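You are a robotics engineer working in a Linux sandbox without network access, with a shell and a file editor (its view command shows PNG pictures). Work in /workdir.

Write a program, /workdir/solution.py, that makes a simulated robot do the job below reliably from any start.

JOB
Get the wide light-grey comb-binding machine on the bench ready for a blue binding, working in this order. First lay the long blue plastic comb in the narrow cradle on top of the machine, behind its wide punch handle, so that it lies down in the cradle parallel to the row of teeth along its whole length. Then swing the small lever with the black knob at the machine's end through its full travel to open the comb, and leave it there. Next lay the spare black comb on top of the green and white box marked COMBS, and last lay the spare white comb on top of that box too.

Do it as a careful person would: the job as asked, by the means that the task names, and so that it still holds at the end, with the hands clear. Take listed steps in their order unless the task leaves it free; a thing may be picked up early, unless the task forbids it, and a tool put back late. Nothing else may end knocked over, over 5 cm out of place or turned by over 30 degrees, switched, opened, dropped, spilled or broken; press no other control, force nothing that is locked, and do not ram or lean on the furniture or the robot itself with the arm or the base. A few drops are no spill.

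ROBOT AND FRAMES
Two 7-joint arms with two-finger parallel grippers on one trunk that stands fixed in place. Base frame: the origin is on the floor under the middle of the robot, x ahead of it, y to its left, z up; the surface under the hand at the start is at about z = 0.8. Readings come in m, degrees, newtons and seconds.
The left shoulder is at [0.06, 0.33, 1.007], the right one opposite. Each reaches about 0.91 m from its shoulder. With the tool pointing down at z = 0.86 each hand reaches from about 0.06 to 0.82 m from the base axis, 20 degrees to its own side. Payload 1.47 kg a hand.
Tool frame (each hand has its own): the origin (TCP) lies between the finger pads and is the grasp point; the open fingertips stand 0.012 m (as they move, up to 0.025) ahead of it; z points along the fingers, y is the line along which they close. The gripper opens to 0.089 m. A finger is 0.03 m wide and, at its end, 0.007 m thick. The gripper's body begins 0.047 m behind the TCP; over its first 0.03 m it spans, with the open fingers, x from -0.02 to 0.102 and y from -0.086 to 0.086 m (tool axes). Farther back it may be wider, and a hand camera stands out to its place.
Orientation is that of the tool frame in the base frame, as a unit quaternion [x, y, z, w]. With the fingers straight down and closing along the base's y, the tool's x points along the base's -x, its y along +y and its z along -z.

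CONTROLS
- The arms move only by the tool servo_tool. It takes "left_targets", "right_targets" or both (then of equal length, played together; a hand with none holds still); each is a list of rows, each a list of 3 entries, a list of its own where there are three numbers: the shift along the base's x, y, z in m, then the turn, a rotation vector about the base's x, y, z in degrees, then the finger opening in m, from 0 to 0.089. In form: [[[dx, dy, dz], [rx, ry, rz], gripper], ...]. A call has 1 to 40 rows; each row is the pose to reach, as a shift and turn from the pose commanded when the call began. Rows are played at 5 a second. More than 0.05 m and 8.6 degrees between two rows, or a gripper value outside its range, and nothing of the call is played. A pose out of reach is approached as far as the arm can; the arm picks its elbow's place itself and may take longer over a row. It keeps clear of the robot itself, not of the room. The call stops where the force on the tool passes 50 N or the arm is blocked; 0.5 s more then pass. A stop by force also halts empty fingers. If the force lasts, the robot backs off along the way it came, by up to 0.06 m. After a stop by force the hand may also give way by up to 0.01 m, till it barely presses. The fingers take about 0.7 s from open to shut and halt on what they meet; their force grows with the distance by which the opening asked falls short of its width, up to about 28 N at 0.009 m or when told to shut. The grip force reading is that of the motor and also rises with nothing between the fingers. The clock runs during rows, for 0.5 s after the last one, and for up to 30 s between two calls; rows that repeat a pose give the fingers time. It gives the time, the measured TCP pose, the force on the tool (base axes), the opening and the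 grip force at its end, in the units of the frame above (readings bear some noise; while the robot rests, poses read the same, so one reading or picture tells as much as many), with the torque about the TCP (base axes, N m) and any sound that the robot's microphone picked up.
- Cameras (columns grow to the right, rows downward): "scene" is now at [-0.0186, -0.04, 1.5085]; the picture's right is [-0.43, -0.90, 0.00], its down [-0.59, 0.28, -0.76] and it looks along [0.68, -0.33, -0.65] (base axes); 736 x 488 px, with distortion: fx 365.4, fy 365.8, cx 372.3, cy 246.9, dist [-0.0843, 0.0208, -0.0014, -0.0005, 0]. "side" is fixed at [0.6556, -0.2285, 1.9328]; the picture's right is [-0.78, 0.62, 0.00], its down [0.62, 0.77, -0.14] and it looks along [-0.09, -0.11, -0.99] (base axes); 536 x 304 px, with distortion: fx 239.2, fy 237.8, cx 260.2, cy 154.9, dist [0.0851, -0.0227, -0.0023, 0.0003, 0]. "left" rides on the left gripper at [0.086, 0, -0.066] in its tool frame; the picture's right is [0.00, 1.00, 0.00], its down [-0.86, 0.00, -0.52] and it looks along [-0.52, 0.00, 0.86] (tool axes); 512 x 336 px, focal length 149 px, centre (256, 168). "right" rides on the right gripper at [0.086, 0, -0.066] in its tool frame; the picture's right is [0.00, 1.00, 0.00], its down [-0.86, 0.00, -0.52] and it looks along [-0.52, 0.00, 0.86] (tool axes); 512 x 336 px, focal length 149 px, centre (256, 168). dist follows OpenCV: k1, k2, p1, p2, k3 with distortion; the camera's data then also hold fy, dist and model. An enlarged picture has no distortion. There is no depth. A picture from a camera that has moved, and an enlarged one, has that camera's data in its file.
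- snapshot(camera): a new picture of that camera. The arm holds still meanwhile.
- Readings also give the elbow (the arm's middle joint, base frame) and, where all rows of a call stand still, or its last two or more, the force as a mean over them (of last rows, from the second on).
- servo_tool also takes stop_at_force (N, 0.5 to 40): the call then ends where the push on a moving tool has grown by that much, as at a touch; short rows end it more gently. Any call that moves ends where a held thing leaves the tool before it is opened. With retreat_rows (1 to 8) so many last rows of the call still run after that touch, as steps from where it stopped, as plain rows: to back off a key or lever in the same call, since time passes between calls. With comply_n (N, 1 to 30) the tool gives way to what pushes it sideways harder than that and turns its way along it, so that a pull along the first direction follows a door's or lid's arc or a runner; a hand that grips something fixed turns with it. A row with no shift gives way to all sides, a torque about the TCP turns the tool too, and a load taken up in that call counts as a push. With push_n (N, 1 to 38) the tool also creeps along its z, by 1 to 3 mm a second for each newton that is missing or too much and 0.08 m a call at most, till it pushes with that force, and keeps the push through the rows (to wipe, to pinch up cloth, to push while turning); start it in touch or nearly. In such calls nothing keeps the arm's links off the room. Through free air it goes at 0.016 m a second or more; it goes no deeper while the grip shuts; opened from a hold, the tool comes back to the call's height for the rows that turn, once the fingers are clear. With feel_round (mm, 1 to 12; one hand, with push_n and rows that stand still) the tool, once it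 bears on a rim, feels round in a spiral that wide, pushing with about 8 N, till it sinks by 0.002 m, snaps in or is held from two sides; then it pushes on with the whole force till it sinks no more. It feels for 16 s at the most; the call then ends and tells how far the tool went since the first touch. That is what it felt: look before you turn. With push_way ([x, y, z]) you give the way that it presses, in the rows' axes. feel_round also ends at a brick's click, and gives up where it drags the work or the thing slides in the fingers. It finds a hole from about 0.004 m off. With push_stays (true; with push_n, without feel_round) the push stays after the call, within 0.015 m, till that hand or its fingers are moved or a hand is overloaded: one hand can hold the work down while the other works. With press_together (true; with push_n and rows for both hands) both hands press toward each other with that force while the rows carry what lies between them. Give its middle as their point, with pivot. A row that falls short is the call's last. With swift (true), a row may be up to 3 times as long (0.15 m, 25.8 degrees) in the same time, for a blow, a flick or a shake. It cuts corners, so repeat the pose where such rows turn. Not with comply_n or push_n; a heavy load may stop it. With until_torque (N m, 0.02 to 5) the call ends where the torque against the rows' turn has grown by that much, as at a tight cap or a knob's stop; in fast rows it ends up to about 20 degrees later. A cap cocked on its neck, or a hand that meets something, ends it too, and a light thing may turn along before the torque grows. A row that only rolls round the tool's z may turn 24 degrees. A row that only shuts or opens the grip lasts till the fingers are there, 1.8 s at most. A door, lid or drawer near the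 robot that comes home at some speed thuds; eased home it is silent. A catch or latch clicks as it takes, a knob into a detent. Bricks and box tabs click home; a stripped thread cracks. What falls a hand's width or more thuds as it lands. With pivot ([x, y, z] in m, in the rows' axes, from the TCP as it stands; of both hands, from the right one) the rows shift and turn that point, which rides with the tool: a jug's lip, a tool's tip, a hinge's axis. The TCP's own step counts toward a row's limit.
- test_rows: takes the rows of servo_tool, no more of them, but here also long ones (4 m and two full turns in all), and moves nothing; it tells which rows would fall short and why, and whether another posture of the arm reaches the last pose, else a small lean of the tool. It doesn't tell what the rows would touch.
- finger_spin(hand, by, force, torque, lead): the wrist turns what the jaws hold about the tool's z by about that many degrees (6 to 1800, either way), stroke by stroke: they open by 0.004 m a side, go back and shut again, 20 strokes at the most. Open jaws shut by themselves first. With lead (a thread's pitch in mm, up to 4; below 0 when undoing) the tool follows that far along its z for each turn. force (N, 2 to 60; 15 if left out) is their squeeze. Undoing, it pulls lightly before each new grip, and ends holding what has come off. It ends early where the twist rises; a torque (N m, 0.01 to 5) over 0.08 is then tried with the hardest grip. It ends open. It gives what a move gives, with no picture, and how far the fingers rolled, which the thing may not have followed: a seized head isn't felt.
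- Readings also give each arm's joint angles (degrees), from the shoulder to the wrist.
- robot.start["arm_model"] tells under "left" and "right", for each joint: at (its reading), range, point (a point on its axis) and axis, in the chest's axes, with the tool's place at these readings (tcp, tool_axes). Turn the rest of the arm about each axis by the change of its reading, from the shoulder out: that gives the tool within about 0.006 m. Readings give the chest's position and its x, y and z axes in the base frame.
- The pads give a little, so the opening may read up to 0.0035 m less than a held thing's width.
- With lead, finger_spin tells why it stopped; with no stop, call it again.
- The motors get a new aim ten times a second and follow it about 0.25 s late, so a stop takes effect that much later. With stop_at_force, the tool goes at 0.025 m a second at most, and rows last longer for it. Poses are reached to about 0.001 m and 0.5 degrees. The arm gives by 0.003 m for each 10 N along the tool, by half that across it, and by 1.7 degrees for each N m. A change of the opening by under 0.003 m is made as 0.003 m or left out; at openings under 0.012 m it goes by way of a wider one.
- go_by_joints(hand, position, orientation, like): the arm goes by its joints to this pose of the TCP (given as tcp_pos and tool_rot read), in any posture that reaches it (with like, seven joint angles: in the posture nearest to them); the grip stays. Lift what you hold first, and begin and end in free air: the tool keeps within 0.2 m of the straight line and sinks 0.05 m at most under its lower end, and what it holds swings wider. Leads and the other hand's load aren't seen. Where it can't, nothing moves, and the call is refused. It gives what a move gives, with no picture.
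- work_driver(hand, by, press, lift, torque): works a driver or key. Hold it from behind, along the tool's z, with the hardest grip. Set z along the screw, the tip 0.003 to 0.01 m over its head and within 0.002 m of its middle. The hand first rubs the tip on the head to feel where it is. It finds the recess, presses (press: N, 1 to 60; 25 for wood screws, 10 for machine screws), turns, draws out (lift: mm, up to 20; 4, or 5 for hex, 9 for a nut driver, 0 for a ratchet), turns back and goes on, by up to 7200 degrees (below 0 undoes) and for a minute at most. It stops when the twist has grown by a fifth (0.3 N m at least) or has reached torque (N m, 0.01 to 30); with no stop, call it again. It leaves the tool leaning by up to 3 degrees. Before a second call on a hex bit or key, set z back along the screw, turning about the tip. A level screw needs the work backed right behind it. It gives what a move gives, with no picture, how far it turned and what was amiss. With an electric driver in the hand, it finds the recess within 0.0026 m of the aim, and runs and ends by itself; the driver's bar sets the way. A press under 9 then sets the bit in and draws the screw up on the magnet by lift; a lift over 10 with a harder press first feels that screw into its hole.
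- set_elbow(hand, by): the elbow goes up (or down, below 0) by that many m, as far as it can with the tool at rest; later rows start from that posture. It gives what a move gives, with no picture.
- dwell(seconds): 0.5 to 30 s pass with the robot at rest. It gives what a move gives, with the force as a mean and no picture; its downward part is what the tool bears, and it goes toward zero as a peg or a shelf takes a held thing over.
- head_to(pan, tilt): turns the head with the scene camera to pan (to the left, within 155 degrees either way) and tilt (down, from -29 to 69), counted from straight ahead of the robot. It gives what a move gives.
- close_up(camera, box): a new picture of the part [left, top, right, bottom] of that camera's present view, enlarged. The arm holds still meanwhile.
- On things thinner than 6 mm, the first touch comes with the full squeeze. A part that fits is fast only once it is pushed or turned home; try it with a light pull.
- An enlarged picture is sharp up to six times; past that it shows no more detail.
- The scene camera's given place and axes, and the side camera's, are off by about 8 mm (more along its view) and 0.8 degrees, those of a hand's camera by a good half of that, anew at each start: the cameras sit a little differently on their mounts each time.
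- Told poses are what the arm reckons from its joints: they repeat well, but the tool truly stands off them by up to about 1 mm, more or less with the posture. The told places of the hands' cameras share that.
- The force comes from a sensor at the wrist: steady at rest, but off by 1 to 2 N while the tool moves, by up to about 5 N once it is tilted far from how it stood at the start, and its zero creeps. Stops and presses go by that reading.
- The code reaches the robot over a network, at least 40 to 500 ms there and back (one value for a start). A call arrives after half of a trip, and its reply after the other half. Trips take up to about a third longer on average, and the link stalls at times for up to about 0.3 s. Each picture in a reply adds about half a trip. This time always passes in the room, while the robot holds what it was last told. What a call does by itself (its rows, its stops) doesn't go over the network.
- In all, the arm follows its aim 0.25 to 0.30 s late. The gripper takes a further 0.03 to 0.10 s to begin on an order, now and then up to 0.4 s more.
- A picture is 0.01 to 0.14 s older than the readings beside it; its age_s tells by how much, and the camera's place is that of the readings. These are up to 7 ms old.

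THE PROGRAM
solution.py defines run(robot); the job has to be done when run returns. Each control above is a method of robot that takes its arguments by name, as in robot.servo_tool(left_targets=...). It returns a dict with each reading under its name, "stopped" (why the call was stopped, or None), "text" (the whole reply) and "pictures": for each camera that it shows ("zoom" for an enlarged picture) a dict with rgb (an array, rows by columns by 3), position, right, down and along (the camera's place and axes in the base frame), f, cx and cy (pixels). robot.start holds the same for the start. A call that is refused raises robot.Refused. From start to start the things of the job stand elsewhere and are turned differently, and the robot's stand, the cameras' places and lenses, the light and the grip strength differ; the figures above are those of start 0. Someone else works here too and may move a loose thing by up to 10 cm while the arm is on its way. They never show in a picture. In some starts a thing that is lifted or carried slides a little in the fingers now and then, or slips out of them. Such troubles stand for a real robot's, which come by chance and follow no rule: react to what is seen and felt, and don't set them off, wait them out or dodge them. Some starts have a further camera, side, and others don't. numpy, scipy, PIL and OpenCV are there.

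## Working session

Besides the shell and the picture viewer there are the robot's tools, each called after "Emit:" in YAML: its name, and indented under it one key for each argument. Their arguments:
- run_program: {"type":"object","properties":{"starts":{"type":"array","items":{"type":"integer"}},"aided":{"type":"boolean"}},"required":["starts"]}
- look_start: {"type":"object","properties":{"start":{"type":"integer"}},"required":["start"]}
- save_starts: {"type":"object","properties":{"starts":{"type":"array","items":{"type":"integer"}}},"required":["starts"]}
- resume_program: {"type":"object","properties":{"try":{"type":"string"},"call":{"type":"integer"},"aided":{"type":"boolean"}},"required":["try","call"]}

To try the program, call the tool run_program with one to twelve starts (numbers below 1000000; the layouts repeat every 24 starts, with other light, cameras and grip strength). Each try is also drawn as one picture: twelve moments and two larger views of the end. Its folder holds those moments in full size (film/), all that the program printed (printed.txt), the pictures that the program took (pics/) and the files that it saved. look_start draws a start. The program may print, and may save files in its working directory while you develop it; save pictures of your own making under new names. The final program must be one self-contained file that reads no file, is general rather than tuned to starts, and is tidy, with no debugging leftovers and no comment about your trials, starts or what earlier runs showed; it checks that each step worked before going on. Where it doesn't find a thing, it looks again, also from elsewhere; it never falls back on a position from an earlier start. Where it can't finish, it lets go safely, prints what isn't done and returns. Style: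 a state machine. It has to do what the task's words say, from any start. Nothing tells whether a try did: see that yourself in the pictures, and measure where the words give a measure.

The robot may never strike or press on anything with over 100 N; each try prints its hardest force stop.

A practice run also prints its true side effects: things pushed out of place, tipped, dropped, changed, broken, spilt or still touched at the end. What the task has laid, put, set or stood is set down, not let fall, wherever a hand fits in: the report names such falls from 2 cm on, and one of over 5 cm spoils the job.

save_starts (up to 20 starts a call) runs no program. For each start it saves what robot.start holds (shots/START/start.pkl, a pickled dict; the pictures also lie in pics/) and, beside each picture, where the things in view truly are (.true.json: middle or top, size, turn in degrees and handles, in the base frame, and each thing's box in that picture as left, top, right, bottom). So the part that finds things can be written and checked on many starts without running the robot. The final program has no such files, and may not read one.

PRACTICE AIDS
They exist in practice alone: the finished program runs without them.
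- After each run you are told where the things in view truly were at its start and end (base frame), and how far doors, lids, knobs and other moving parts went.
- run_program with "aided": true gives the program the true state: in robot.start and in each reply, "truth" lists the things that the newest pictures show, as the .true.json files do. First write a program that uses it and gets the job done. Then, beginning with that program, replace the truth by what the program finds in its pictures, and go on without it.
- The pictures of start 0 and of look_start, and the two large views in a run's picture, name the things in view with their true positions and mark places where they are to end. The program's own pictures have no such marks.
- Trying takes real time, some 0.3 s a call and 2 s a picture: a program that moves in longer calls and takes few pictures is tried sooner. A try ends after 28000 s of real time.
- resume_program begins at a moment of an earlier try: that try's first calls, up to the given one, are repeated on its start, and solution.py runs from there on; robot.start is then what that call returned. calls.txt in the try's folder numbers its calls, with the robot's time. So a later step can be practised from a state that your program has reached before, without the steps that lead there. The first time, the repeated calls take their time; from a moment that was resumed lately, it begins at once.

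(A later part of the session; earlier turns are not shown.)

```bash
cd /workdir; cat src/a_core.py src/b_plan.py
```

```text
import collections
import copy
import itertools

import cv2
import numpy as np
from scipy import ndimage, optimize
from scipy.sparse import csgraph
from scipy.spatial.transform import Rotation

HANDS = ("left", "right")
X, Y, Z = np.eye(3)
BENCH_Z = 0.8
FULL_OPENING, FINGER_WIDTH, FINGER_THICKNESS = 0.089, 0.032, 0.007
HAND_CAMERA = np.array([0.086, 0, -0.066])

# Sizes of the things of the job, in metres.
COMB_LENGTH, COMB_RADIUS, RING_PITCH = 0.276, 0.006, 0.0143
BOX_SIZE = np.array([0.29, 0.12, 0.06])
BOX = np.array([-BOX_SIZE / 2, BOX_SIZE / 2])

# The binder's own frame lies on the bench under the middle of the cradle,
# with x towards the binder's back and y along the cradle.
BENCH_FRONT = -0.39
TRAY_Z, DECK_Z, RAIL_Z = 0.02, 0.075, 0.092
TRAY = np.array([[-0.26, -0.18, 0], [0.03, 0.18, TRAY_Z]])
DECK = np.array([[-0.14, -0.18, 0], [0.03, 0.18, DECK_Z]])
FRONT_RAIL = np.array([[-0.012, -0.15, 0], [-0.008, 0.15, RAIL_Z]])
BACK_RAIL = np.array([[0.008, -0.145, 0], [0.012, 0.145, 0.087]])
PUNCH_GRIP = np.array([[-0.192, -0.1, 0.258], [-0.192, 0.1, 0.258]])
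PUNCH_BOW = np.array([[-0.075, -0.16, 0.091], [-0.192, -0.15, 0.258],
                      [-0.192, 0.15, 0.258], [-0.075, 0.16, 0.091]])
LEVER_PIVOT = np.array([-0.01, -0.188, 0.05])
LEVER_TRAVEL = np.radians(70)
KNOB_FROM, KNOB_TO, KNOB_RADIUS = 0.08, 0.115, 0.011

# Capsules round the right arm held straight up: link, two ends from the shoulder, radius.
LINK_CAPSULES = [
    (0, (0, 0, -0.26), (0, 0, 0), 0.052), (0, (0, -0.02, 0), (0, 0.03, 0), 0.052),
    (1, (0, 0.065, 0), (0, 0.06, 0.08), 0.05), (1, (0, 0.06, 0.08), (0, 0, 0.17), 0.048),
    (2, (0, 0, 0.19), (0.052, 0, 0.293), 0.05), (2, (0.052, -0.07, 0.293), (0.052, 0.02, 0.293), 0.048),
    (3, (0.052, -0.07, 0.293), (-0.025, -0.06, 0.37), 0.042), (3, (-0.025, 0, 0.38), (-0.025, 0, 0.49), 0.046),
    (4, (-0.025, 0, 0.49), (-0.025, -0.06, 0.56), 0.035), (4, (-0.025, -0.06, 0.56), (-0.025, -0.05, 0.635), 0.036),
    (5, (-0.025, -0.045, 0.635), (-0.025, 0.015, 0.635), 0.042), (5, (-0.025, 0, 0.635), (-0.101, 0, 0.645), 0.042),
    (5, (-0.101, 0, 0.645), (-0.101, 0, 0.73), 0.041)]
LINK_MARGIN = 0.012


class Trouble(Exception):
    """A step could not be carried out."""


# ---------------------------------------------------------------- geometry

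def unit(v):
    v = np.asarray(v, float)
    return v / np.linalg.norm(v, axis=-1, keepdims=True)


def turn(vector):
    """Rotation matrix of a rotation vector in radians."""
    return Rotation.from_rotvec(vector).as_matrix()


def turn_between(first, second):
    """Rotation vector, in base axes, that takes one orientation to another."""
    return Rotation.from_matrix(second @ np.swapaxes(first, -1, -2)).as_rotvec()


def pose(position=(0, 0, 0), axes=np.eye(3)):
    matrix = np.eye(4)
    matrix[:3, :3], matrix[:3, 3] = axes, position
    return matrix


def level_pose(position, yaw):
    return pose(position, turn(yaw * Z))


def yaw_of(frame):
    return np.arctan2(frame[1, 0], frame[0, 0])


def shifted(frames, shift):
    frames = np.array(frames)
    frames[..., :3, 3] += shift
    return frames


def place(frame, points):
    return np.asarray(points, float) @ frame[:3, :3].T + frame[:3, 3]


def local(frame, points):
    return (np.asarray(points, float) - frame[:3, 3]) @ frame[:3, :3]


def lying_pose(middle, direction):
    """Frame of a long thing: x along it and y level."""
    along = unit(direction)
    across = unit(np.cross(Z, along))
    return pose(middle, np.column_stack([along, across, np.cross(along, across)]))


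def comb_points(comb, count=2):
    return place(comb, np.outer(np.linspace(-0.5, 0.5, count), COMB_LENGTH * X))


def comb_spheres(comb, radius=COMB_RADIUS):
    return np.column_stack([comb_points(comb, 21), np.full(21, radius)])


def facing(frame, like):
    """The frame of a thing with two like ends, turned end for end where that is nearer to another frame."""
    return frame if frame[:3, 0] @ like[:3, 0] >= 0 else frame @ level_pose((0, 0, 0), np.pi)


def apart(first, second):
    """How far the ends of a long thing lie from each other in two poses."""
    return np.linalg.norm(comb_points(facing(first, second)) - comb_points(second), axis=1).max()


def lever_axis(angle):
    return np.array([-np.sin(angle), 0, np.cos(angle)])


def lever_point(angle, radius):
    return LEVER_PIVOT + radius * lever_axis(angle)


class Block:
    """An obstacle: a box between two corners in some frame."""

    def __init__(self, frame, corners):
        self.frame = frame
        self.middle, self.half = np.mean(corners, 0), np.ptp(corners, axis=0) / 2

    def distance(self, points):
        out = np.abs(local(self.frame, points) - self.middle) - self.half
        return np.linalg.norm(np.maximum(out, 0), axis=-1) + np.minimum(out.max(-1), 0)


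class Rod:
    """An obstacle: a capsule between two points."""

    def __init__(self, ends, radius):
        self.start, self.span, self.radius = np.array(ends[0]), np.subtract(ends[1], ends[0]), radius

    def distance(self, points):
        out = points - self.start
        part = np.clip(out @ self.span / (self.span @ self.span), 0, 1)
        return np.linalg.norm(out - part[..., None] * self.span, axis=-1) - self.radius


# ---------------------------------------------------------------- the robot's shape and reach

def fingertip(opening):
    """How far the fingertips stand ahead of the TCP; the fingers swing on a linkage."""
    return np.sqrt(0.055 ** 2 - (opening / 2 - 0.009) ** 2) - 0.03


def finger_spheres(opening):
    """Spheres (x, y, z, radius) that fill both fingers, in the tool frame."""
    face, tip = opening / 2, fingertip(opening)
    knuckle = turn(-np.arcsin((face - 0.009) / 0.055) * X) @ [0, 0.019, 0.043] + [0, 0.035, -0.091]
    one = [(x, face + 0.0035, tip - back, 0.0035) for x in (-0.0125, 0, 0.0125) for back in (0.0035, 0.02, 0.037)]
    one += [(0, face + 0.0075, tip - back, 0.007) for back in (0.018, 0.028, 0.038)]
    one += [(0, face + out, tip - back, 0.009) for out, back in ((0.011, 0.046), (0.018, 0.054), (0.026, 0.061))]
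    one += [(*knuckle, 0.009)]
    return np.vstack([one, np.multiply(one, [1, -1, 1, 1])])


def hand_spheres(opening, held=None):
    """Spheres round the gripper, its camera and a held comb (given by its pose in the tool frame)."""
    body = [(x, y, -0.062, 0.02) for x in (-0.011, 0.011) for y in (-0.036, 0, 0.036)]
    body += [(0, y, z, 0.043) for y in (-0.016, 0.016) for z in (-0.1, -0.135)]
    body += [(0.086, 0, -0.076, 0.028), (0.055, 0, -0.105, 0.018)]
    parts = [finger_spheres(opening), body]
    if held is not None:
        parts.append(comb_spheres(held))
    return np.vstack(parts)


class Arm:
    """Kinematics of one arm. Postures are rows of seven angles in radians."""

    def __init__(self, start, hand):
        model = start["arm_model"][hand]
        frame = pose(start["chest position"], np.transpose(start["chest axes"]))
        points, axes = [], []
        for point, axis, angle in zip(np.array(model["point"]), unit(model["axis"]), np.radians(model["at"])):
            points.append(place(frame, point))
            axes.append(frame[:3, :3] @ axis)
            back = turn(-angle * axis)
            frame = frame @ pose(point - back @ point, back)
        self.points, self.axes = np.array(points), unit(axes)
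        self.tool = frame @ pose(model["tcp"], Rotation.from_matrix(np.transpose(model["tool_axes"])).as_matrix())
        self.limits = np.radians(model["range"])
        self.shoulder, self.sense = self.points[0], np.sign(self.axes[0, 2])
        spheres = [(link, *(centre * [1, self.sense, 1] + self.shoulder), radius + LINK_MARGIN)
                   for link, first, last, radius in LINK_CAPSULES
                   for centre in np.linspace(first, last, int(np.linalg.norm(np.subtract(first, last)) / 0.03) + 2)]
        self.sphere_links, self.spheres = np.array(spheres)[:, 0].astype(int), np.array(spheres)[:, 1:]

    def link_frames(self, postures):
        """Motion of each link away from the straight posture: posture, link, 4, 4."""
        postures = np.atleast_2d(postures)
        frames = np.zeros((len(postures), 7, 4, 4))
        frames[..., 3, 3] = 1
        frames[..., :3, :3] = turn((postures[..., None] * self.axes).reshape(-1, 3)).reshape(-1, 7, 3, 3)
        frames[..., :3, 3] = self.points - np.einsum("nkij,kj->nki", frames[..., :3, :3], self.points)
        for link in range(1, 7):
            frames[:, link] = frames[:, link - 1] @ frames[:, link]
        return frames

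    def tool_poses(self, postures):
        return self.link_frames(postures)[:, 6] @ self.tool

    def upright_postures(self, targets, swivel=0.0):
        """Rough elbow-up postures towards tool poses, as seeds for solve."""
        wrist = targets[:, :3, 3] - 0.247 * targets[:, :3, 2] - self.shoulder
        seeds = np.tile([0, 0.3, 0, 1.5, 0, 1.3, 0], (len(targets), 1))
        seeds[:, 0], seeds[:, 2] = self.sense * np.arctan2(wrist[:, 1], wrist[:, 0]), swivel
        wanted = np.einsum("nji,nj->ni", self.tool_poses(seeds)[:, :3, :3], targets[:, :3, 0])
        seeds[:, 6] = self.sense * np.arctan2(wanted[:, 1], wanted[:, 0])
        return seeds

    def solve(self, targets, seeds):
        """Postures for tool poses, keeping each seed's third joint, and which of them are usable."""
        postures = np.array(np.broadcast_to(seeds, (len(targets), 7)))
        free, busy = [0, 1, 3, 4, 5, 6], np.arange(len(targets))
        for _ in range(25):
            frames = self.link_frames(postures[busy])
            tools = frames[:, 6] @ self.tool
            error = np.hstack([targets[busy, :3, 3] - tools[:, :3, 3],
                               0.3 * turn_between(tools[:, :3, :3], targets[busy, :3, :3])])
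            axes = np.einsum("nkij,kj->nki", frames[..., :3, :3], self.axes)
            points = np.einsum("nkij,kj->nki", frames[..., :3, :3], self.points) + frames[..., :3, 3]
            rates = np.concatenate([np.cross(axes, tools[:, None, :3, 3] - points), 0.3 * axes], 2)[:, free]
            step = np.linalg.solve(rates @ rates.transpose(0, 2, 1) + 1e-4 * np.eye(6), rates @ error[..., None])[..., 0]
            postures[busy[:, None], free] += step / np.maximum(1, np.abs(step).max(1, keepdims=True) / 0.4)
            busy = busy[np.linalg.norm(error, axis=1) > 1e-4]
            if not len(busy):
                break
        slack = np.radians(8)
        usable = np.all((postures > self.limits[:, 0] + slack) & (postures < self.limits[:, 1] - slack), 1)
        usable &= postures[:, 3] > np.radians(28)
        usable[busy] = False
        return postures, usable

    def link_spheres(self, frames):
        moved = frames[:, self.sphere_links]
        return np.einsum("nkij,kj->nki", moved[..., :3, :3], self.spheres[:, :3]) + moved[..., :3, 3]

    def rods(self, posture, opening):
        """The arm as obstacles, for the other arm to avoid."""
        frames = self.link_frames(posture)[0]
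        mirror = np.array([1, self.sense, 1])
        rods = [Rod(place(frames[link], np.array([first, last]) * mirror + self.shoulder), radius + 0.02)
                for link, first, last, radius in LINK_CAPSULES]
        tool = frames[6] @ self.tool
        return rods + [Rod(place(tool, [(0.02, 0, -0.1), (0, 0, -0.04)]), 0.08 + opening / 3)]

    def clearance(self, postures, hand, obstacles):
        """Least gap, for each posture, between the arm with these hand spheres and the obstacles or itself."""
        frames = self.link_frames(postures)
        tools = frames[:, 6] @ self.tool
        links = self.link_spheres(frames)
        moving = self.sphere_links > 0
        centres = np.concatenate([links[:, moving], hand[:, :3] @ tools[:, :3, :3].transpose(0, 2, 1)
                                  + tools[:, None, :3, 3]], 1)
        radii = np.concatenate([self.spheres[moving, 3], hand[:, 3]])
        gaps = np.min([obstacle.distance(centres) for obstacle in obstacles], 0) - radii
        far = np.concatenate([self.sphere_links[moving] > 3, np.ones(len(hand), bool)])
        column = Rod([self.shoulder - 0.26 * Z, self.shoulder + 0.03 * Z], 0.085)
        return np.minimum(gaps.min(1), (column.distance(centres[:, far]) - radii[far]).min(1))


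# ---------------------------------------------------------------- planning

DOWNWARD = np.diag([-1.0, 1.0, -1.0])
HEAD_MAST = [Rod([(-0.1, 0, 0.74), (-0.1, 0, 1.5)], 0.045), Rod([(-0.1, 0, 1.45), (-0.04, 0, 1.5)], 0.1)]
BENCH = Block(pose(), [(-3, -3, 0), (3, 3, BENCH_Z)])
LOOSE_THINGS = Block(pose(), [(-3, -3, 0), (3, 3, BENCH_Z + BOX_SIZE[2])])
JOINT_WEIGHTS = np.array([1, 1, 0.6, 0.8, 0.5, 0.5, 0.25])
TRAVEL_MARGIN = 0.012
LEAST_GAP, AMPLE_GAP = 0.002, 0.01
HOVER = 0.07
GRIP_HEIGHT = 0.0025
SWIVELS = np.radians([0, 35, -35])
PICK_OPENING, RELEASE_OPENING = 0.026, 0.017


def between(first, last, count):
    """Poses from one to another, the first left out."""
    rotation = turn_between(first[:3, :3], last[:3, :3])
    return np.array([pose(first[:3, 3] + part * (last[:3, 3] - first[:3, 3]), turn(part * rotation) @ first[:3, :3])
                     for part in np.arange(1, count + 1) / count])


def backed_off(tools, distance):
    return shifted(tools, -distance * tools[..., :3, 2])


def plan_route(arm, start, goal, hand, obstacles):
    """Postures to pass on a free way from start to goal, or None: a lazy search of a small road map."""
    nodes = [start, goal]
    moves = [(up, back) for up in (0, 0.04, 0.08, 0.13, 0.18, 0.24, 0.3) for back in (-0.08, 0, 0.08, 0.16)]
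    for end in (start, goal, (start + goal) / 2):
        tool = arm.tool_poses(end)[0]
        outward = unit((tool[:3, 3] - arm.shoulder) * [1, 1, 0])
        targets = np.array([shifted(tool, up * Z - back * outward) for up, back in moves])
        postures, usable = arm.solve(targets, end)
        nodes += list(postures[usable])
    for first, last in itertools.product((start, goal), repeat=2):
        nodes += [np.array([first[0], lean, 0, bend, 0, np.pi - lean - bend, last[6]])
                  for lean, bend in ((-0.3, 1.55), (0.1, 1.1))]
    nodes = np.array(nodes)
    gaps = arm.clearance(nodes, hand, obstacles)
    keep = gaps > TRAVEL_MARGIN
    keep[:2] = True
    nodes, needed = nodes[keep], np.minimum(gaps[keep] - 0.002, TRAVEL_MARGIN)
    costs = np.linalg.norm((nodes[:, None] - nodes) * JOINT_WEIGHTS, axis=2) + 0.15
    free = set()
    for _ in range(1500):
        previous = csgraph.dijkstra(costs, indices=1, return_predecessors=True)[1]
        if previous[0] < 0:
            break
        way = [0]
        while way[-1] != 1:
            way.append(previous[way[-1]])
        for i, j in zip(way, way[1:]):
            if (i, j) not in free:
                count = int(np.abs((nodes[i] - nodes[j]) * JOINT_WEIGHTS).sum() / 0.025) + 3
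                along = arm.clearance(np.linspace(nodes[i], nodes[j], count), hand, obstacles)
                if along.min() < min(needed[i], needed[j]):
                    costs[i, j] = costs[j, i] = 0
                    break
                free.add((i, j))
        else:
            return nodes[way[1:]]
    return None


def reach_along(arm, paths, hand, obstacles, swivels=(0.0,), ends_resting=False):
    """For tool paths (path, step, 4, 4): the best posture at each one's start, and its least clearance.

    A path that ends resting on something only has to be free of it at its last step.
    """
    best_gaps, best = np.full(len(paths), -np.inf), np.zeros((len(paths), 7))
    for swivel in swivels:
        index = np.flatnonzero(best_gaps < AMPLE_GAP / 2)
        starts, gaps = np.zeros((len(paths), 7)), np.full(len(paths), np.inf)
        for step in range(paths.shape[1]):
            if len(index):
                seeds = postures if step else arm.upright_postures(paths[index, 0], swivel)
                postures, usable = arm.solve(paths[index, step], seeds)
                index, postures = index[usable], postures[usable]
            if len(index):
                found = arm.clearance(postures, hand, obstacles)
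                if step == 0:
                    starts[index] = postures
                if ends_resting and step == paths.shape[1] - 1:
                    found[found > -0.0002] = np.inf
                gaps[index] = np.minimum(gaps[index], found)
        better = index[gaps[index] > best_gaps[index]]
        best_gaps[better], best[better] = gaps[better], starts[better]
    return best, best_gaps


def cramp(gaps):
    """Cost of a clearance: none when it is ample, endless when there is none."""
    return np.where(gaps > 0, 2 * np.clip(1 - gaps / AMPLE_GAP, 0, 1), np.inf)


def pick_path(tool):
    return np.array([backed_off(tool, distance) for distance in (HOVER, 0.04, 0.01, 0)])


def lay_path(tool):
    return np.array([shifted(tool, height * Z) for height in (HOVER, 0.012, 0.002)])


def comb_grip(flip, along, pitch):
    """Tool pose in a comb's frame, with the lowest corner of the fingers just over what the comb lies on."""
    axes = turn(pitch * Y) @ turn(flip * np.pi * Z) @ DOWNWARD
    depth = (COMB_RADIUS - GRIP_HEIGHT - FINGER_WIDTH / 2 * abs(np.sin(pitch))) / np.cos(pitch)
    return pose(along * X + (depth - fingertip(2 * COMB_RADIUS)) * axes[:, 2], axes)


def comb_press(flip, along, pitch, lean):
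    """Tool pose in a comb's frame, with the lowest corner of the shut fingers on the comb's top."""
    axes = turn(lean * X) @ turn(pitch * Y) @ turn(flip * np.pi * Z) @ DOWNWARD
    corner = [-FINGER_WIDTH / 2, -FINGER_THICKNESS, 0] * np.sign(axes[2].round(3)) + fingertip(0) * Z
    return pose(along * X + COMB_RADIUS * Z - axes @ corner, axes)


def lever_tool(binder, angle, lean, slant, flip=False):
    """Tool pose that forks the knob from the binder's side, with the lever at this angle."""
    ahead = turn(slant * Y) @ [0, np.sin(lean), -np.cos(lean)]
    closing = unit(np.cross(ahead, lever_axis(angle))) * (-1 if flip else 1)
    tips = lever_point(angle, (KNOB_FROM + KNOB_TO) / 2) + 0.005 * ahead
    return binder @ pose(tips - fingertip(0.03) * ahead, np.column_stack([np.cross(closing, ahead), closing, ahead]))


class Bench:
    """What is known of the things on the bench: the binder, its lever's angle, the box and the combs."""

    def __init__(self):
        self.binder, self.lever, self.loose = None, 0.0, {}

    def oddness(self, comb):
        """How unlikely it is that a comb rests like this: 0 if it lies flat on the bench, binder or box."""
        tops = [BENCH, Block(self.binder, TRAY), Block(self.binder, DECK)]
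        if "box" in self.loose:
            tops.append(Block(self.loose["box"], BOX))
        gaps = np.min([top.distance(comb_points(comb, 21)) for top in tops], 0) - COMB_RADIUS
        if gaps.min() < -0.012:
            return 0.3
        return 0 if np.sum(np.abs(gaps) < 0.001) > 10 else 0.12

    def obstacles(self, without=()):
        """All that an arm must keep off. The bench's far side and the binder's right count as cluttered."""
        things = {"bench": [BENCH]}
        if self.binder is not None:
            binder = self.binder
            things["binder"] = [Block(binder, TRAY), Block(binder, DECK), Rod(place(binder, PUNCH_GRIP), 0.01),
                                Rod(place(binder, PUNCH_BOW[[0, 3]]), 0.005),
                                Block(binder, [(-0.095, -0.04, 0), (-0.055, 0.04, 0.1)])]
            things["binder"] += [Rod(place(binder, PUNCH_BOW[i:i + 2]), 0.006) for i in range(3)]
            things["cradle"] = [Block(binder, FRONT_RAIL), Block(binder, BACK_RAIL)]
            things["lever"] = [Rod(place(binder, [LEVER_PIVOT, lever_point(self.lever, KNOB_TO)]), KNOB_RADIUS)]
            things["clutter"] = [Block(binder, [(0.1, -2, 0), (1, 2, 0.06)]),
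                                 Block(binder, [(0.09, -2, 0), (1, -0.24, 0.18)]),
                                 Block(binder, [(0.12, 0.24, 0), (1, 2, 0.21)]),
                                 Block(binder, [(-0.2, -2, 0), (1, -0.24, 0.025)]),
                                 Block(binder, [(-0.2, -2, 0), (1, -0.4, 0.09)]),
                                 Block(binder, [(0.27, -2, 0), (1, 2, 2)])]
        for name, frame in self.loose.items():
            things[name] = [Block(frame, BOX) if name == "box" else Rod(comb_points(frame), COMB_RADIUS)]
        return HEAD_MAST + [part for name, parts in things.items() if name not in without for part in parts]


Grasp = collections.namedtuple("Grasp", "cost hand grip posture")
Laying = collections.namedtuple("Laying", "cost target tool posture")


def plan_laying(arm, held, targets, obstacles):
    """The easiest of the (cost, comb pose) targets for a comb held at this pose in the tool frame, or None."""
    ends = [(cost, target @ level_pose((0, 0, 0), flip)) for cost, target in targets for flip in (0, np.pi)]
    tools = [end @ np.linalg.inv(held) for _, end in ends]
    postures, gaps = reach_along(arm, np.array([lay_path(tool) for tool in tools]), hand_spheres(RELEASE_OPENING, held),
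                                 obstacles, SWIVELS, ends_resting=True)
    costs = np.array([cost for cost, _ in ends]) + cramp(gaps) + strain(postures)
    best = np.argmin(costs)
    return Laying(costs[best], ends[best][1], tools[best], postures[best]) if np.isfinite(costs[best]) else None


def strain(postures):
    """Cost of postures that are nearly stretched out, swivelled or near the end of the wrist's roll."""
    degrees = np.abs(np.degrees(postures))
    return np.clip(55 - degrees[:, 3], 0, None) / 25 + degrees[:, 2] / 70 + np.clip(degrees[:, 6] - 130, 0, None) / 60


def plan_grasp(arms, comb, targets, obstacles, hand_costs, room):
    """The easiest way to take a comb, with this room beside the fingers, so that it can be laid on a target, or None."""
    options = list(itertools.product((0, 1), (0, 0.04, -0.04, 0.075, -0.075, 0.105, -0.105),
                                     np.radians([0, 10, -10, 20, -20, 30, -30])))
    grips = [comb_grip(*option) for option in options]
    oddness = np.array([100 * along ** 2 + 4 * abs(along) + 2.3 * abs(pitch) for _, along, pitch in options])
    paths, found, best = np.array([pick_path(comb @ grip) for grip in grips]), [], None
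    for hand, hand_cost in hand_costs.items():
        postures, gaps = reach_along(arms[hand], paths, hand_spheres(PICK_OPENING + 2 * room), obstacles, SWIVELS,
                                     ends_resting=True)
        costs = hand_cost + oddness + cramp(gaps - LEAST_GAP) + strain(postures)
        found += [Grasp(cost, hand, grip, posture) for cost, grip, posture in zip(costs, grips, postures) if cost < np.inf]
    for grasp in sorted(found, key=lambda grasp: grasp.cost):
        if best is not None and grasp.cost >= best.cost:
            break
        laying = plan_laying(arms[grasp.hand], np.linalg.inv(grasp.grip), targets, obstacles)
        if laying is not None and (best is None or grasp.cost + laying.cost < best.cost):
            best = grasp._replace(cost=grasp.cost + laying.cost)
    return best


def roomier_places(comb, binder, obstacles):
    """Shifts along the bench that take a comb to more room without meeting anything, the best first."""
    def room(shift):
        points = comb_points(comb, 15) + shift
        on_bench = local(binder, points)[:, 0].min() - BENCH_FRONT
        return min(on_bench, *(obstacle.distance(points).min() - COMB_RADIUS for obstacle in obstacles))

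    shifts, start = [], room(0)
    for angle, length in itertools.product(np.radians(range(0, 360, 30)), (0.012, 0.02, 0.03, 0.045, 0.06, 0.08)):
        shift = length * turn(angle * Z) @ comb[:3, 0] * [1, 1, 0]
        if all(room(part * shift) > min(start - 0.001, 0.003) for part in np.linspace(0.1, 1, 10)):
            shifts.append((length / 4 - min(room(shift), 0.035), shift))
    return [shift for _, shift in sorted(shifts, key=lambda entry: entry[0])]


def plan_drag(arms, comb, shift, obstacles, hand_costs):
    """The easiest way to draw a comb along with the shut fingers pressed on it, or None."""
    options = list(itertools.product((0, 1), (0, 0.05, -0.05, 0.1, -0.1), np.radians([0, 15, -15, 30, -30]),
                                     np.radians([0, 12, -12, 25, -25, 40, -40])))
    presses = [comb_press(*option) for option in options]
    oddness = np.array([6 * abs(along) + 4 * abs(pitch) + abs(lean) for _, along, pitch, lean in options])
    paths = np.array([[*pick_path(comb @ press), *shifted(pick_path(comb @ press), shift)[::-1]] for press in presses])
    choices = []
    for hand, hand_cost in hand_costs.items():
        postures, gaps = reach_along(arms[hand], paths, hand_spheres(0), obstacles, SWIVELS)
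        costs = hand_cost + oddness + cramp(gaps - LEAST_GAP) + strain(postures)
        choices.append(Grasp(costs.min(), hand, presses[costs.argmin()], postures[costs.argmin()]))
    best = min(choices, key=lambda choice: choice.cost)
    return best if best.cost < np.inf else None


def plan_lever(arms, binder, angles, obstacles, hand_costs):
    """The easiest (hand, hold, posture) to fork the knob and take it through these angles, or None."""
    holds = list(itertools.product(np.radians([55, 45, 65, 35]), np.radians([0, -15, 15, -30, -45]), (True, False)))
    swings = [[lever_tool(binder, angle, *hold) for angle in angles] for hold in holds]
    paths = np.array([[backed_off(swing[0], HOVER), *swing, backed_off(swing[-1], HOVER)] for swing in swings])
    oddness = np.array([abs(lean - np.radians(55)) + abs(slant) + (0 if flip else 1) for lean, slant, flip in holds])
    choices = []
    for hand, hand_cost in hand_costs.items():
        postures, gaps = reach_along(arms[hand], paths, hand_spheres(0.032), obstacles, SWIVELS)
        costs = hand_cost + oddness + cramp(gaps) + strain(postures)
        choices.append((costs.min(), hand, holds[costs.argmin()], postures[costs.argmin()]))
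    best = min(choices, key=lambda choice: choice[0])
    return best[1:] if np.isfinite(best[0]) else None


def cradle_targets(binder):
    """The comb is let go with the fingertips on the cradle's rail, which is higher than its floor."""
    return [(0.0, binder @ lying_pose((0, 0, RAIL_Z + COMB_RADIUS), Y))]


def box_targets(box):
    """Places side by side along the box's top."""
    return [(abs(abs(side) - 0.021) * 40, box @ pose((0, side, BOX_SIZE[2] / 2 + COMB_RADIUS)))
            for side in (0.021, -0.021, 0.038, -0.038, 0)]


def unseen_share(tool, points, obstacles):
    """The share of some points that a hand's camera has near its picture's rim or behind something."""
    rays = local(tool, points) - HAND_CAMERA
    slopes = rays[:, :2] / rays[:, 2:]
    framed = (slopes[:, 0] < 0.2) & (slopes[:, 0] > -0.62) & (np.abs(slopes[:, 1]) < 1.1)
    sight = np.linspace(points, place(tool, HAND_CAMERA), 25)[1:]
    free = np.min([obstacle.distance(sight) for obstacle in obstacles], (0, 1)) > 0
    return 1 - np.mean(framed & free)


def vantages(points, height, yaws, outward, obstacles):
    """(cost, tool pose) for looking down at some points from about this height, leaning outward if need be."""
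    options = []
    for yaw, up, back, aside in itertools.product(yaws, (0, 0.05, 0.1, 0.16), (0, 0.08, 0.16, 0.24), (0, 0.06)):
        axes = turn(np.arctan2(back, height + up) * np.cross(outward, Z)) @ turn(yaw * Z) @ DOWNWARD
        tool = pose(points.mean(0) + (height + up) * Z - back * outward - aside * axes[:, 0], axes)
        options.append((6 * up + 10 * back + 3 * aside + 5 * unseen_share(tool, points, obstacles), tool))
    return options


def plan_vantage(arm, now, points, height, yaws, hand, obstacles):
    """(cost, posture) from which the hand's camera best looks down at some points."""
    options = vantages(points, height, yaws, unit((points.mean(0) - arm.shoulder) * [1, 1, 0]), obstacles)
    postures, gaps = reach_along(arm, np.array([[tool] for _, tool in options]), hand, obstacles, SWIVELS)
    costs = np.array([cost for cost, _ in options]) + cramp(gaps - TRAVEL_MARGIN) + strain(postures)
    costs += np.linalg.norm((postures - now) * JOINT_WEIGHTS, axis=1) / 4
    return costs.min(), postures[costs.argmin()]


def parked_posture(arm, bearing):
    """The arm drawn in high, pointing off to its own side of the given bearing."""
    outward = np.sign(arm.shoulder[1])
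    swing = np.clip(np.angle(np.exp(1j * bearing)) + outward * np.radians(75), -np.radians(150), np.radians(150))
    if outward * swing < 0:
        swing = 0
    return np.array([arm.sense * swing, *np.radians([-20, 0, 95, 0, 105, 0])])
```

```bash
cd /workdir; cat src/c_rig.py src/d_see.py
```

```text
# ---------------------------------------------------------------- driving the robot

def other_hand(hand):
    return HANDS[1 - HANDS.index(hand)]


class Rig:
    """The robot's controls together with its latest readings."""

    def __init__(self, robot):
        self.robot, self.readings = robot, dict(robot.start)
        self.arms = {hand: Arm(robot.start, hand) for hand in HANDS}
        self.opening = {hand: FULL_OPENING for hand in HANDS}

    def call(self, control, **arguments):
        """Runs a control and returns why it was stopped, or None."""
        reply = getattr(self.robot, control)(**arguments)
        self.readings.update(reply)
        return reply["stopped"]

    def tool(self, hand):
        return pose(self.readings[hand + "_tcp_pos"], Rotation.from_quat(self.readings[hand + "_tool_rot"]).as_matrix())

    def posture(self, hand):
        return np.radians(self.readings[hand + "_joint angles"])

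    def width(self, hand):
        return self.readings[hand + "_grip_width"]

    def force(self, hand):
        return np.array(self.readings[hand + "_contact_force"])

    def other_arm(self, hand):
        other = other_hand(hand)
        return self.arms[other].rods(self.posture(other), self.opening[other])

    def rest(self):
        return self.call("dwell", seconds=0.5)

    def follow(self, hand, tools, **options):
        now = self.tool(hand)
        rows = [[(tool[:3, 3] - now[:3, 3]).tolist(), np.degrees(turn_between(now[:3, :3], tool[:3, :3])).tolist(),
                 float(self.opening[hand])] for tool in tools]
        return self.call("servo_tool", **{hand + "_targets": rows}, **options)

    def slide(self, hand, target, step=0.02, **options):
        """Moves the tool along a straight line, step metres a row."""
        now = self.tool(hand)
        count = max(np.linalg.norm(target[:3, 3] - now[:3, 3]) / step,
                    np.linalg.norm(turn_between(now[:3, :3], target[:3, :3])) / np.radians(5))
        return self.follow(hand, between(now, target, int(np.clip(np.ceil(count), 1, 40))), **options)

    def settle(self, hand, target, **options):
        """Trims the tool's pose until the readings agree with the target."""
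        for _ in range(3):
            stopped = self.slide(hand, target, **options) or self.rest()
            now = self.tool(hand)
            if stopped or (np.linalg.norm(now[:3, 3] - target[:3, 3]) < 0.0005 and
                           np.linalg.norm(turn_between(now[:3, :3], target[:3, :3])) < np.radians(0.2)):
                break
        return stopped

    def feel(self, hand, target, way, beyond=0.008):
        """Creeps along a way through the target until the tool touches; returns how far short that was, or None."""
        stopped = self.settle(hand, shifted(target, -0.02 * way), stop_at_force=5)
        stopped = stopped or self.slide(hand, shifted(target, -0.005 * way), step=0.003, stop_at_force=4)
        stopped = stopped or self.slide(hand, shifted(target, beyond * way), step=0.001, stop_at_force=2.5)
        self.rest()
        return (target[:3, 3] - self.tool(hand)[:3, 3]) @ way if stopped else None

    def grip(self, hand, opening):
        self.opening[hand] = opening
        return self.follow(hand, [self.tool(hand)] * 3)

    def swing_to(self, hand, posture):
        """Goes by the joints to a posture near the present one, or row by row along the same way."""
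        arm = self.arms[hand]
        tools = arm.tool_poses(np.linspace(self.posture(hand), posture, 41)[1:])
        try:
            return self.call("go_by_joints", hand=hand, position=tools[-1, :3, 3].tolist(),
                             orientation=Rotation.from_matrix(tools[-1, :3, :3]).as_quat().tolist(),
                             like=np.degrees(posture).tolist())
        except self.robot.Refused:
            return self.follow(hand, tools)

    def travel(self, hand, goal, obstacles, held=None):
        """Takes the arm to a posture by a free way."""
        start, spheres = self.posture(hand), hand_spheres(self.opening[hand], held)
        way = plan_route(self.arms[hand], start, goal, spheres, obstacles + self.other_arm(hand))
        if way is None:
            raise Trouble(f"there is no free way for the {hand} arm")
        for first, last in zip([start, *way], way):
            pieces = int(np.abs((last - first) * np.maximum(JOINT_WEIGHTS, 0.35)).max() / 0.6) + 1
            for posture in np.linspace(first, last, pieces + 1)[1:]:
                stopped = self.swing_to(hand, posture)
                if stopped:
                    raise Trouble(f"the {hand} arm was stopped on its way: {stopped}")
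        self.rest()


# ---------------------------------------------------------------- pictures

class View:
    """One picture, as logarithms of brightness, and the camera that took it. Hidden pixels are NaN."""

    def __init__(self, picture, mount=np.eye(4)):
        axes = np.column_stack([picture[name] for name in ("right", "down", "along")])
        self.camera = pose(picture["position"], Rotation.from_matrix(axes).as_matrix()) @ mount
        self.focal = np.array([picture["f"], picture.get("fy", picture["f"])])
        self.centre = np.array([picture["cx"], picture["cy"]]) - 0.5
        self.lens = picture.get("dist")
        self.logs = np.log(np.asarray(picture["rgb"], np.float32) + 15)

    def project(self, points):
        seen = local(self.camera, points)
        flat = np.clip(seen[..., :2] / np.maximum(seen[..., 2:], 1e-3), -20, 20)
        if self.lens is not None:
            k1, k2, p1, p2 = self.lens[:4]
            square = np.minimum(np.sum(flat ** 2, -1, keepdims=True), 2.5)
            flat = flat * (1 + k1 * square + k2 * square ** 2 + 2 * (flat @ [p2, p1])[..., None]) + square * [p2, p1]
        return flat * self.focal + self.centre

    def sample(self, points):
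        """Log colours at points in space."""
        pixels = self.project(points).astype(np.float32).reshape(-1, np.shape(points)[-2], 2)
        return cv2.remap(self.logs, pixels, None, cv2.INTER_LINEAR, borderValue=[np.nan] * 3).reshape(np.shape(points))

    def pixel_size(self, points):
        """Rough width, at points in space, of a pixel."""
        return np.linalg.norm(points - self.camera[:3, 3], axis=-1) / self.focal[0]

    def without(self, parts, frame=np.eye(4)):
        """The view with some parts blanked out: each the hull of spheres (x, y, z, radius) in a frame."""
        view = copy.copy(self)
        view.logs = self.logs.copy()
        for spheres in parts:
            rims = place(frame, spheres[:, None, :3] + spheres[:, None, 3:] * SPHERE_POINTS).reshape(-1, 3)
            rims = rims[local(self.camera, rims)[:, 2] > 0.005]
            if len(rims) > 2:
                cv2.fillConvexPoly(view.logs, cv2.convexHull(self.project(rims).round().astype(np.int32)), [np.nan] * 3)
        return view


SPHERE_POINTS = unit([point for point in itertools.product((-1, 0, 1), repeat=3) if any(point)])


def seen_mean(values, axis, least=0.6):
    """Mean of what is not hidden, or NaN where less than this share is seen."""
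    seen = np.isfinite(values)
    share = seen.mean(axis)
    return np.where(share >= least, np.where(seen, values, 0).mean(axis) / np.maximum(share, 1e-6), np.nan)


# ---------------------------------------------------------------- fitting line models to pictures

STEP, DARK_INSIDE, DARK_BAR, BRIGHT_BAR = range(4)
Fit = collections.namedtuple("Fit", "frame support seen")


class Outline:
    """Straight features of a thing, in its own frame, cut into short pieces.

    A feature is (kind, one end, other end, detail); the detail is a bar's radius or a point on the dark side.
    """

    def __init__(self, features, piece):
        rows = []
        for kind, first, last, detail in features:
            cuts = np.linspace(first, last, int(np.linalg.norm(np.subtract(last, first)) / piece) + 2)
            rows += [(kind, a, b, detail if kind >= DARK_BAR else 0.0, detail if kind == DARK_INSIDE else a)
                     for a, b in zip(cuts, cuts[1:])]
        self.kinds, self.firsts, self.lasts, self.radii, self.insides = map(np.array, zip(*rows))

    def measure(self, view, frame, reach):
        """For each piece: its middle, its normal, how far along that it is seen, and how plainly (NaN if hidden)."""
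        firsts, lasts = place(frame, self.firsts), place(frame, self.lasts)
        middles = (firsts + lasts) / 2
        normals = unit(np.cross(lasts - firsts, middles - view.camera[:3, 3]))
        normals *= np.where(np.sum(normals * (place(frame, self.insides) - middles), 1) > 1e-6, -1, 1)[:, None]
        blur = np.maximum(view.pixel_size(middles), reach / 8)[:, None]
        offsets = np.linspace(-1, 1, 41) * np.maximum(reach, 2 * blur)
        spine = np.linspace(firsts, lasts, 12, axis=1)

        def profile(shift):
            return seen_mean(view.sample(spine[:, None] + ((offsets + shift)[..., None] * normals[:, None])[:, :, None]), 2)

        def rise(at):
            return (profile(at + blur / 2) + profile(at + 1.5 * blur) - profile(at - blur / 2) - profile(at - 1.5 * blur)) / 2

        outer, inner = rise(self.radii[:, None]), rise(-self.radii[:, None])
        dark = (outer - inner).mean(2) / 2
        response = np.choose(self.kinds[:, None], [np.sqrt(np.mean(outer ** 2, 2)), outer.mean(2), dark, -dark])
        hidden = np.isnan(response[:, 12:29]).any(1)
        response = np.nan_to_num(response)
        peak = np.argmax(response[:, 1:-1] * np.exp(-np.linspace(-1, 1, 39) ** 2), 1) + 1
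        rows = np.arange(len(peak))
        before, top, after = (response[rows, peak + step] for step in (-1, 0, 1))
        fine = np.clip((after - before) / np.maximum(2 * (2 * top - before - after), 1e-6), -2, 2)
        plain = np.clip(top - np.quantile(response, 0.25, axis=1).clip(0), 0, None)
        return middles, normals, offsets[rows, peak] + fine * (offsets[:, 1] - offsets[:, 0]), np.where(hidden, np.nan, plain)

    def fit(self, view, frame, reaches, freedom, pivot=None):
        """Moves the frame onto the picture. The freedom is its likely error: three shifts, then three turns."""
        pivot = frame if pivot is None else pivot
        motion, start = np.zeros(6), frame
        for reach in reaches:
            middles, normals, offsets, plain = self.measure(view, frame, reach)
            seen = np.isfinite(plain)
            trust = np.where(seen, plain ** 2 / (plain ** 2 + 0.04 ** 2), 0)
            normals_at = normals @ pivot[:3, :3]
            rates = np.hstack([normals_at, np.cross(local(pivot, middles), normals_at)]) * freedom
            wanted = offsets + rates @ motion
            for spread in (reach, reach / 2, reach / 4, reach / 6, reach / 6):
                spread = np.maximum(spread, view.pixel_size(middles))
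                weights = trust / (spread ** 2 + (wanted - rates @ motion) ** 2)
                motion = np.linalg.solve((rates.T * weights) @ rates + np.eye(6), (rates.T * weights) @ wanted)
            step = motion * freedom
            frame = pivot @ pose(step[:3], turn(step[3:])) @ np.linalg.inv(pivot) @ start
        agree = np.abs(wanted - rates @ motion) < np.maximum(reach / 3, 1.5 * view.pixel_size(middles))
        return Fit(frame, np.sum(trust * agree) / max(seen.sum(), 1), seen.mean())
```

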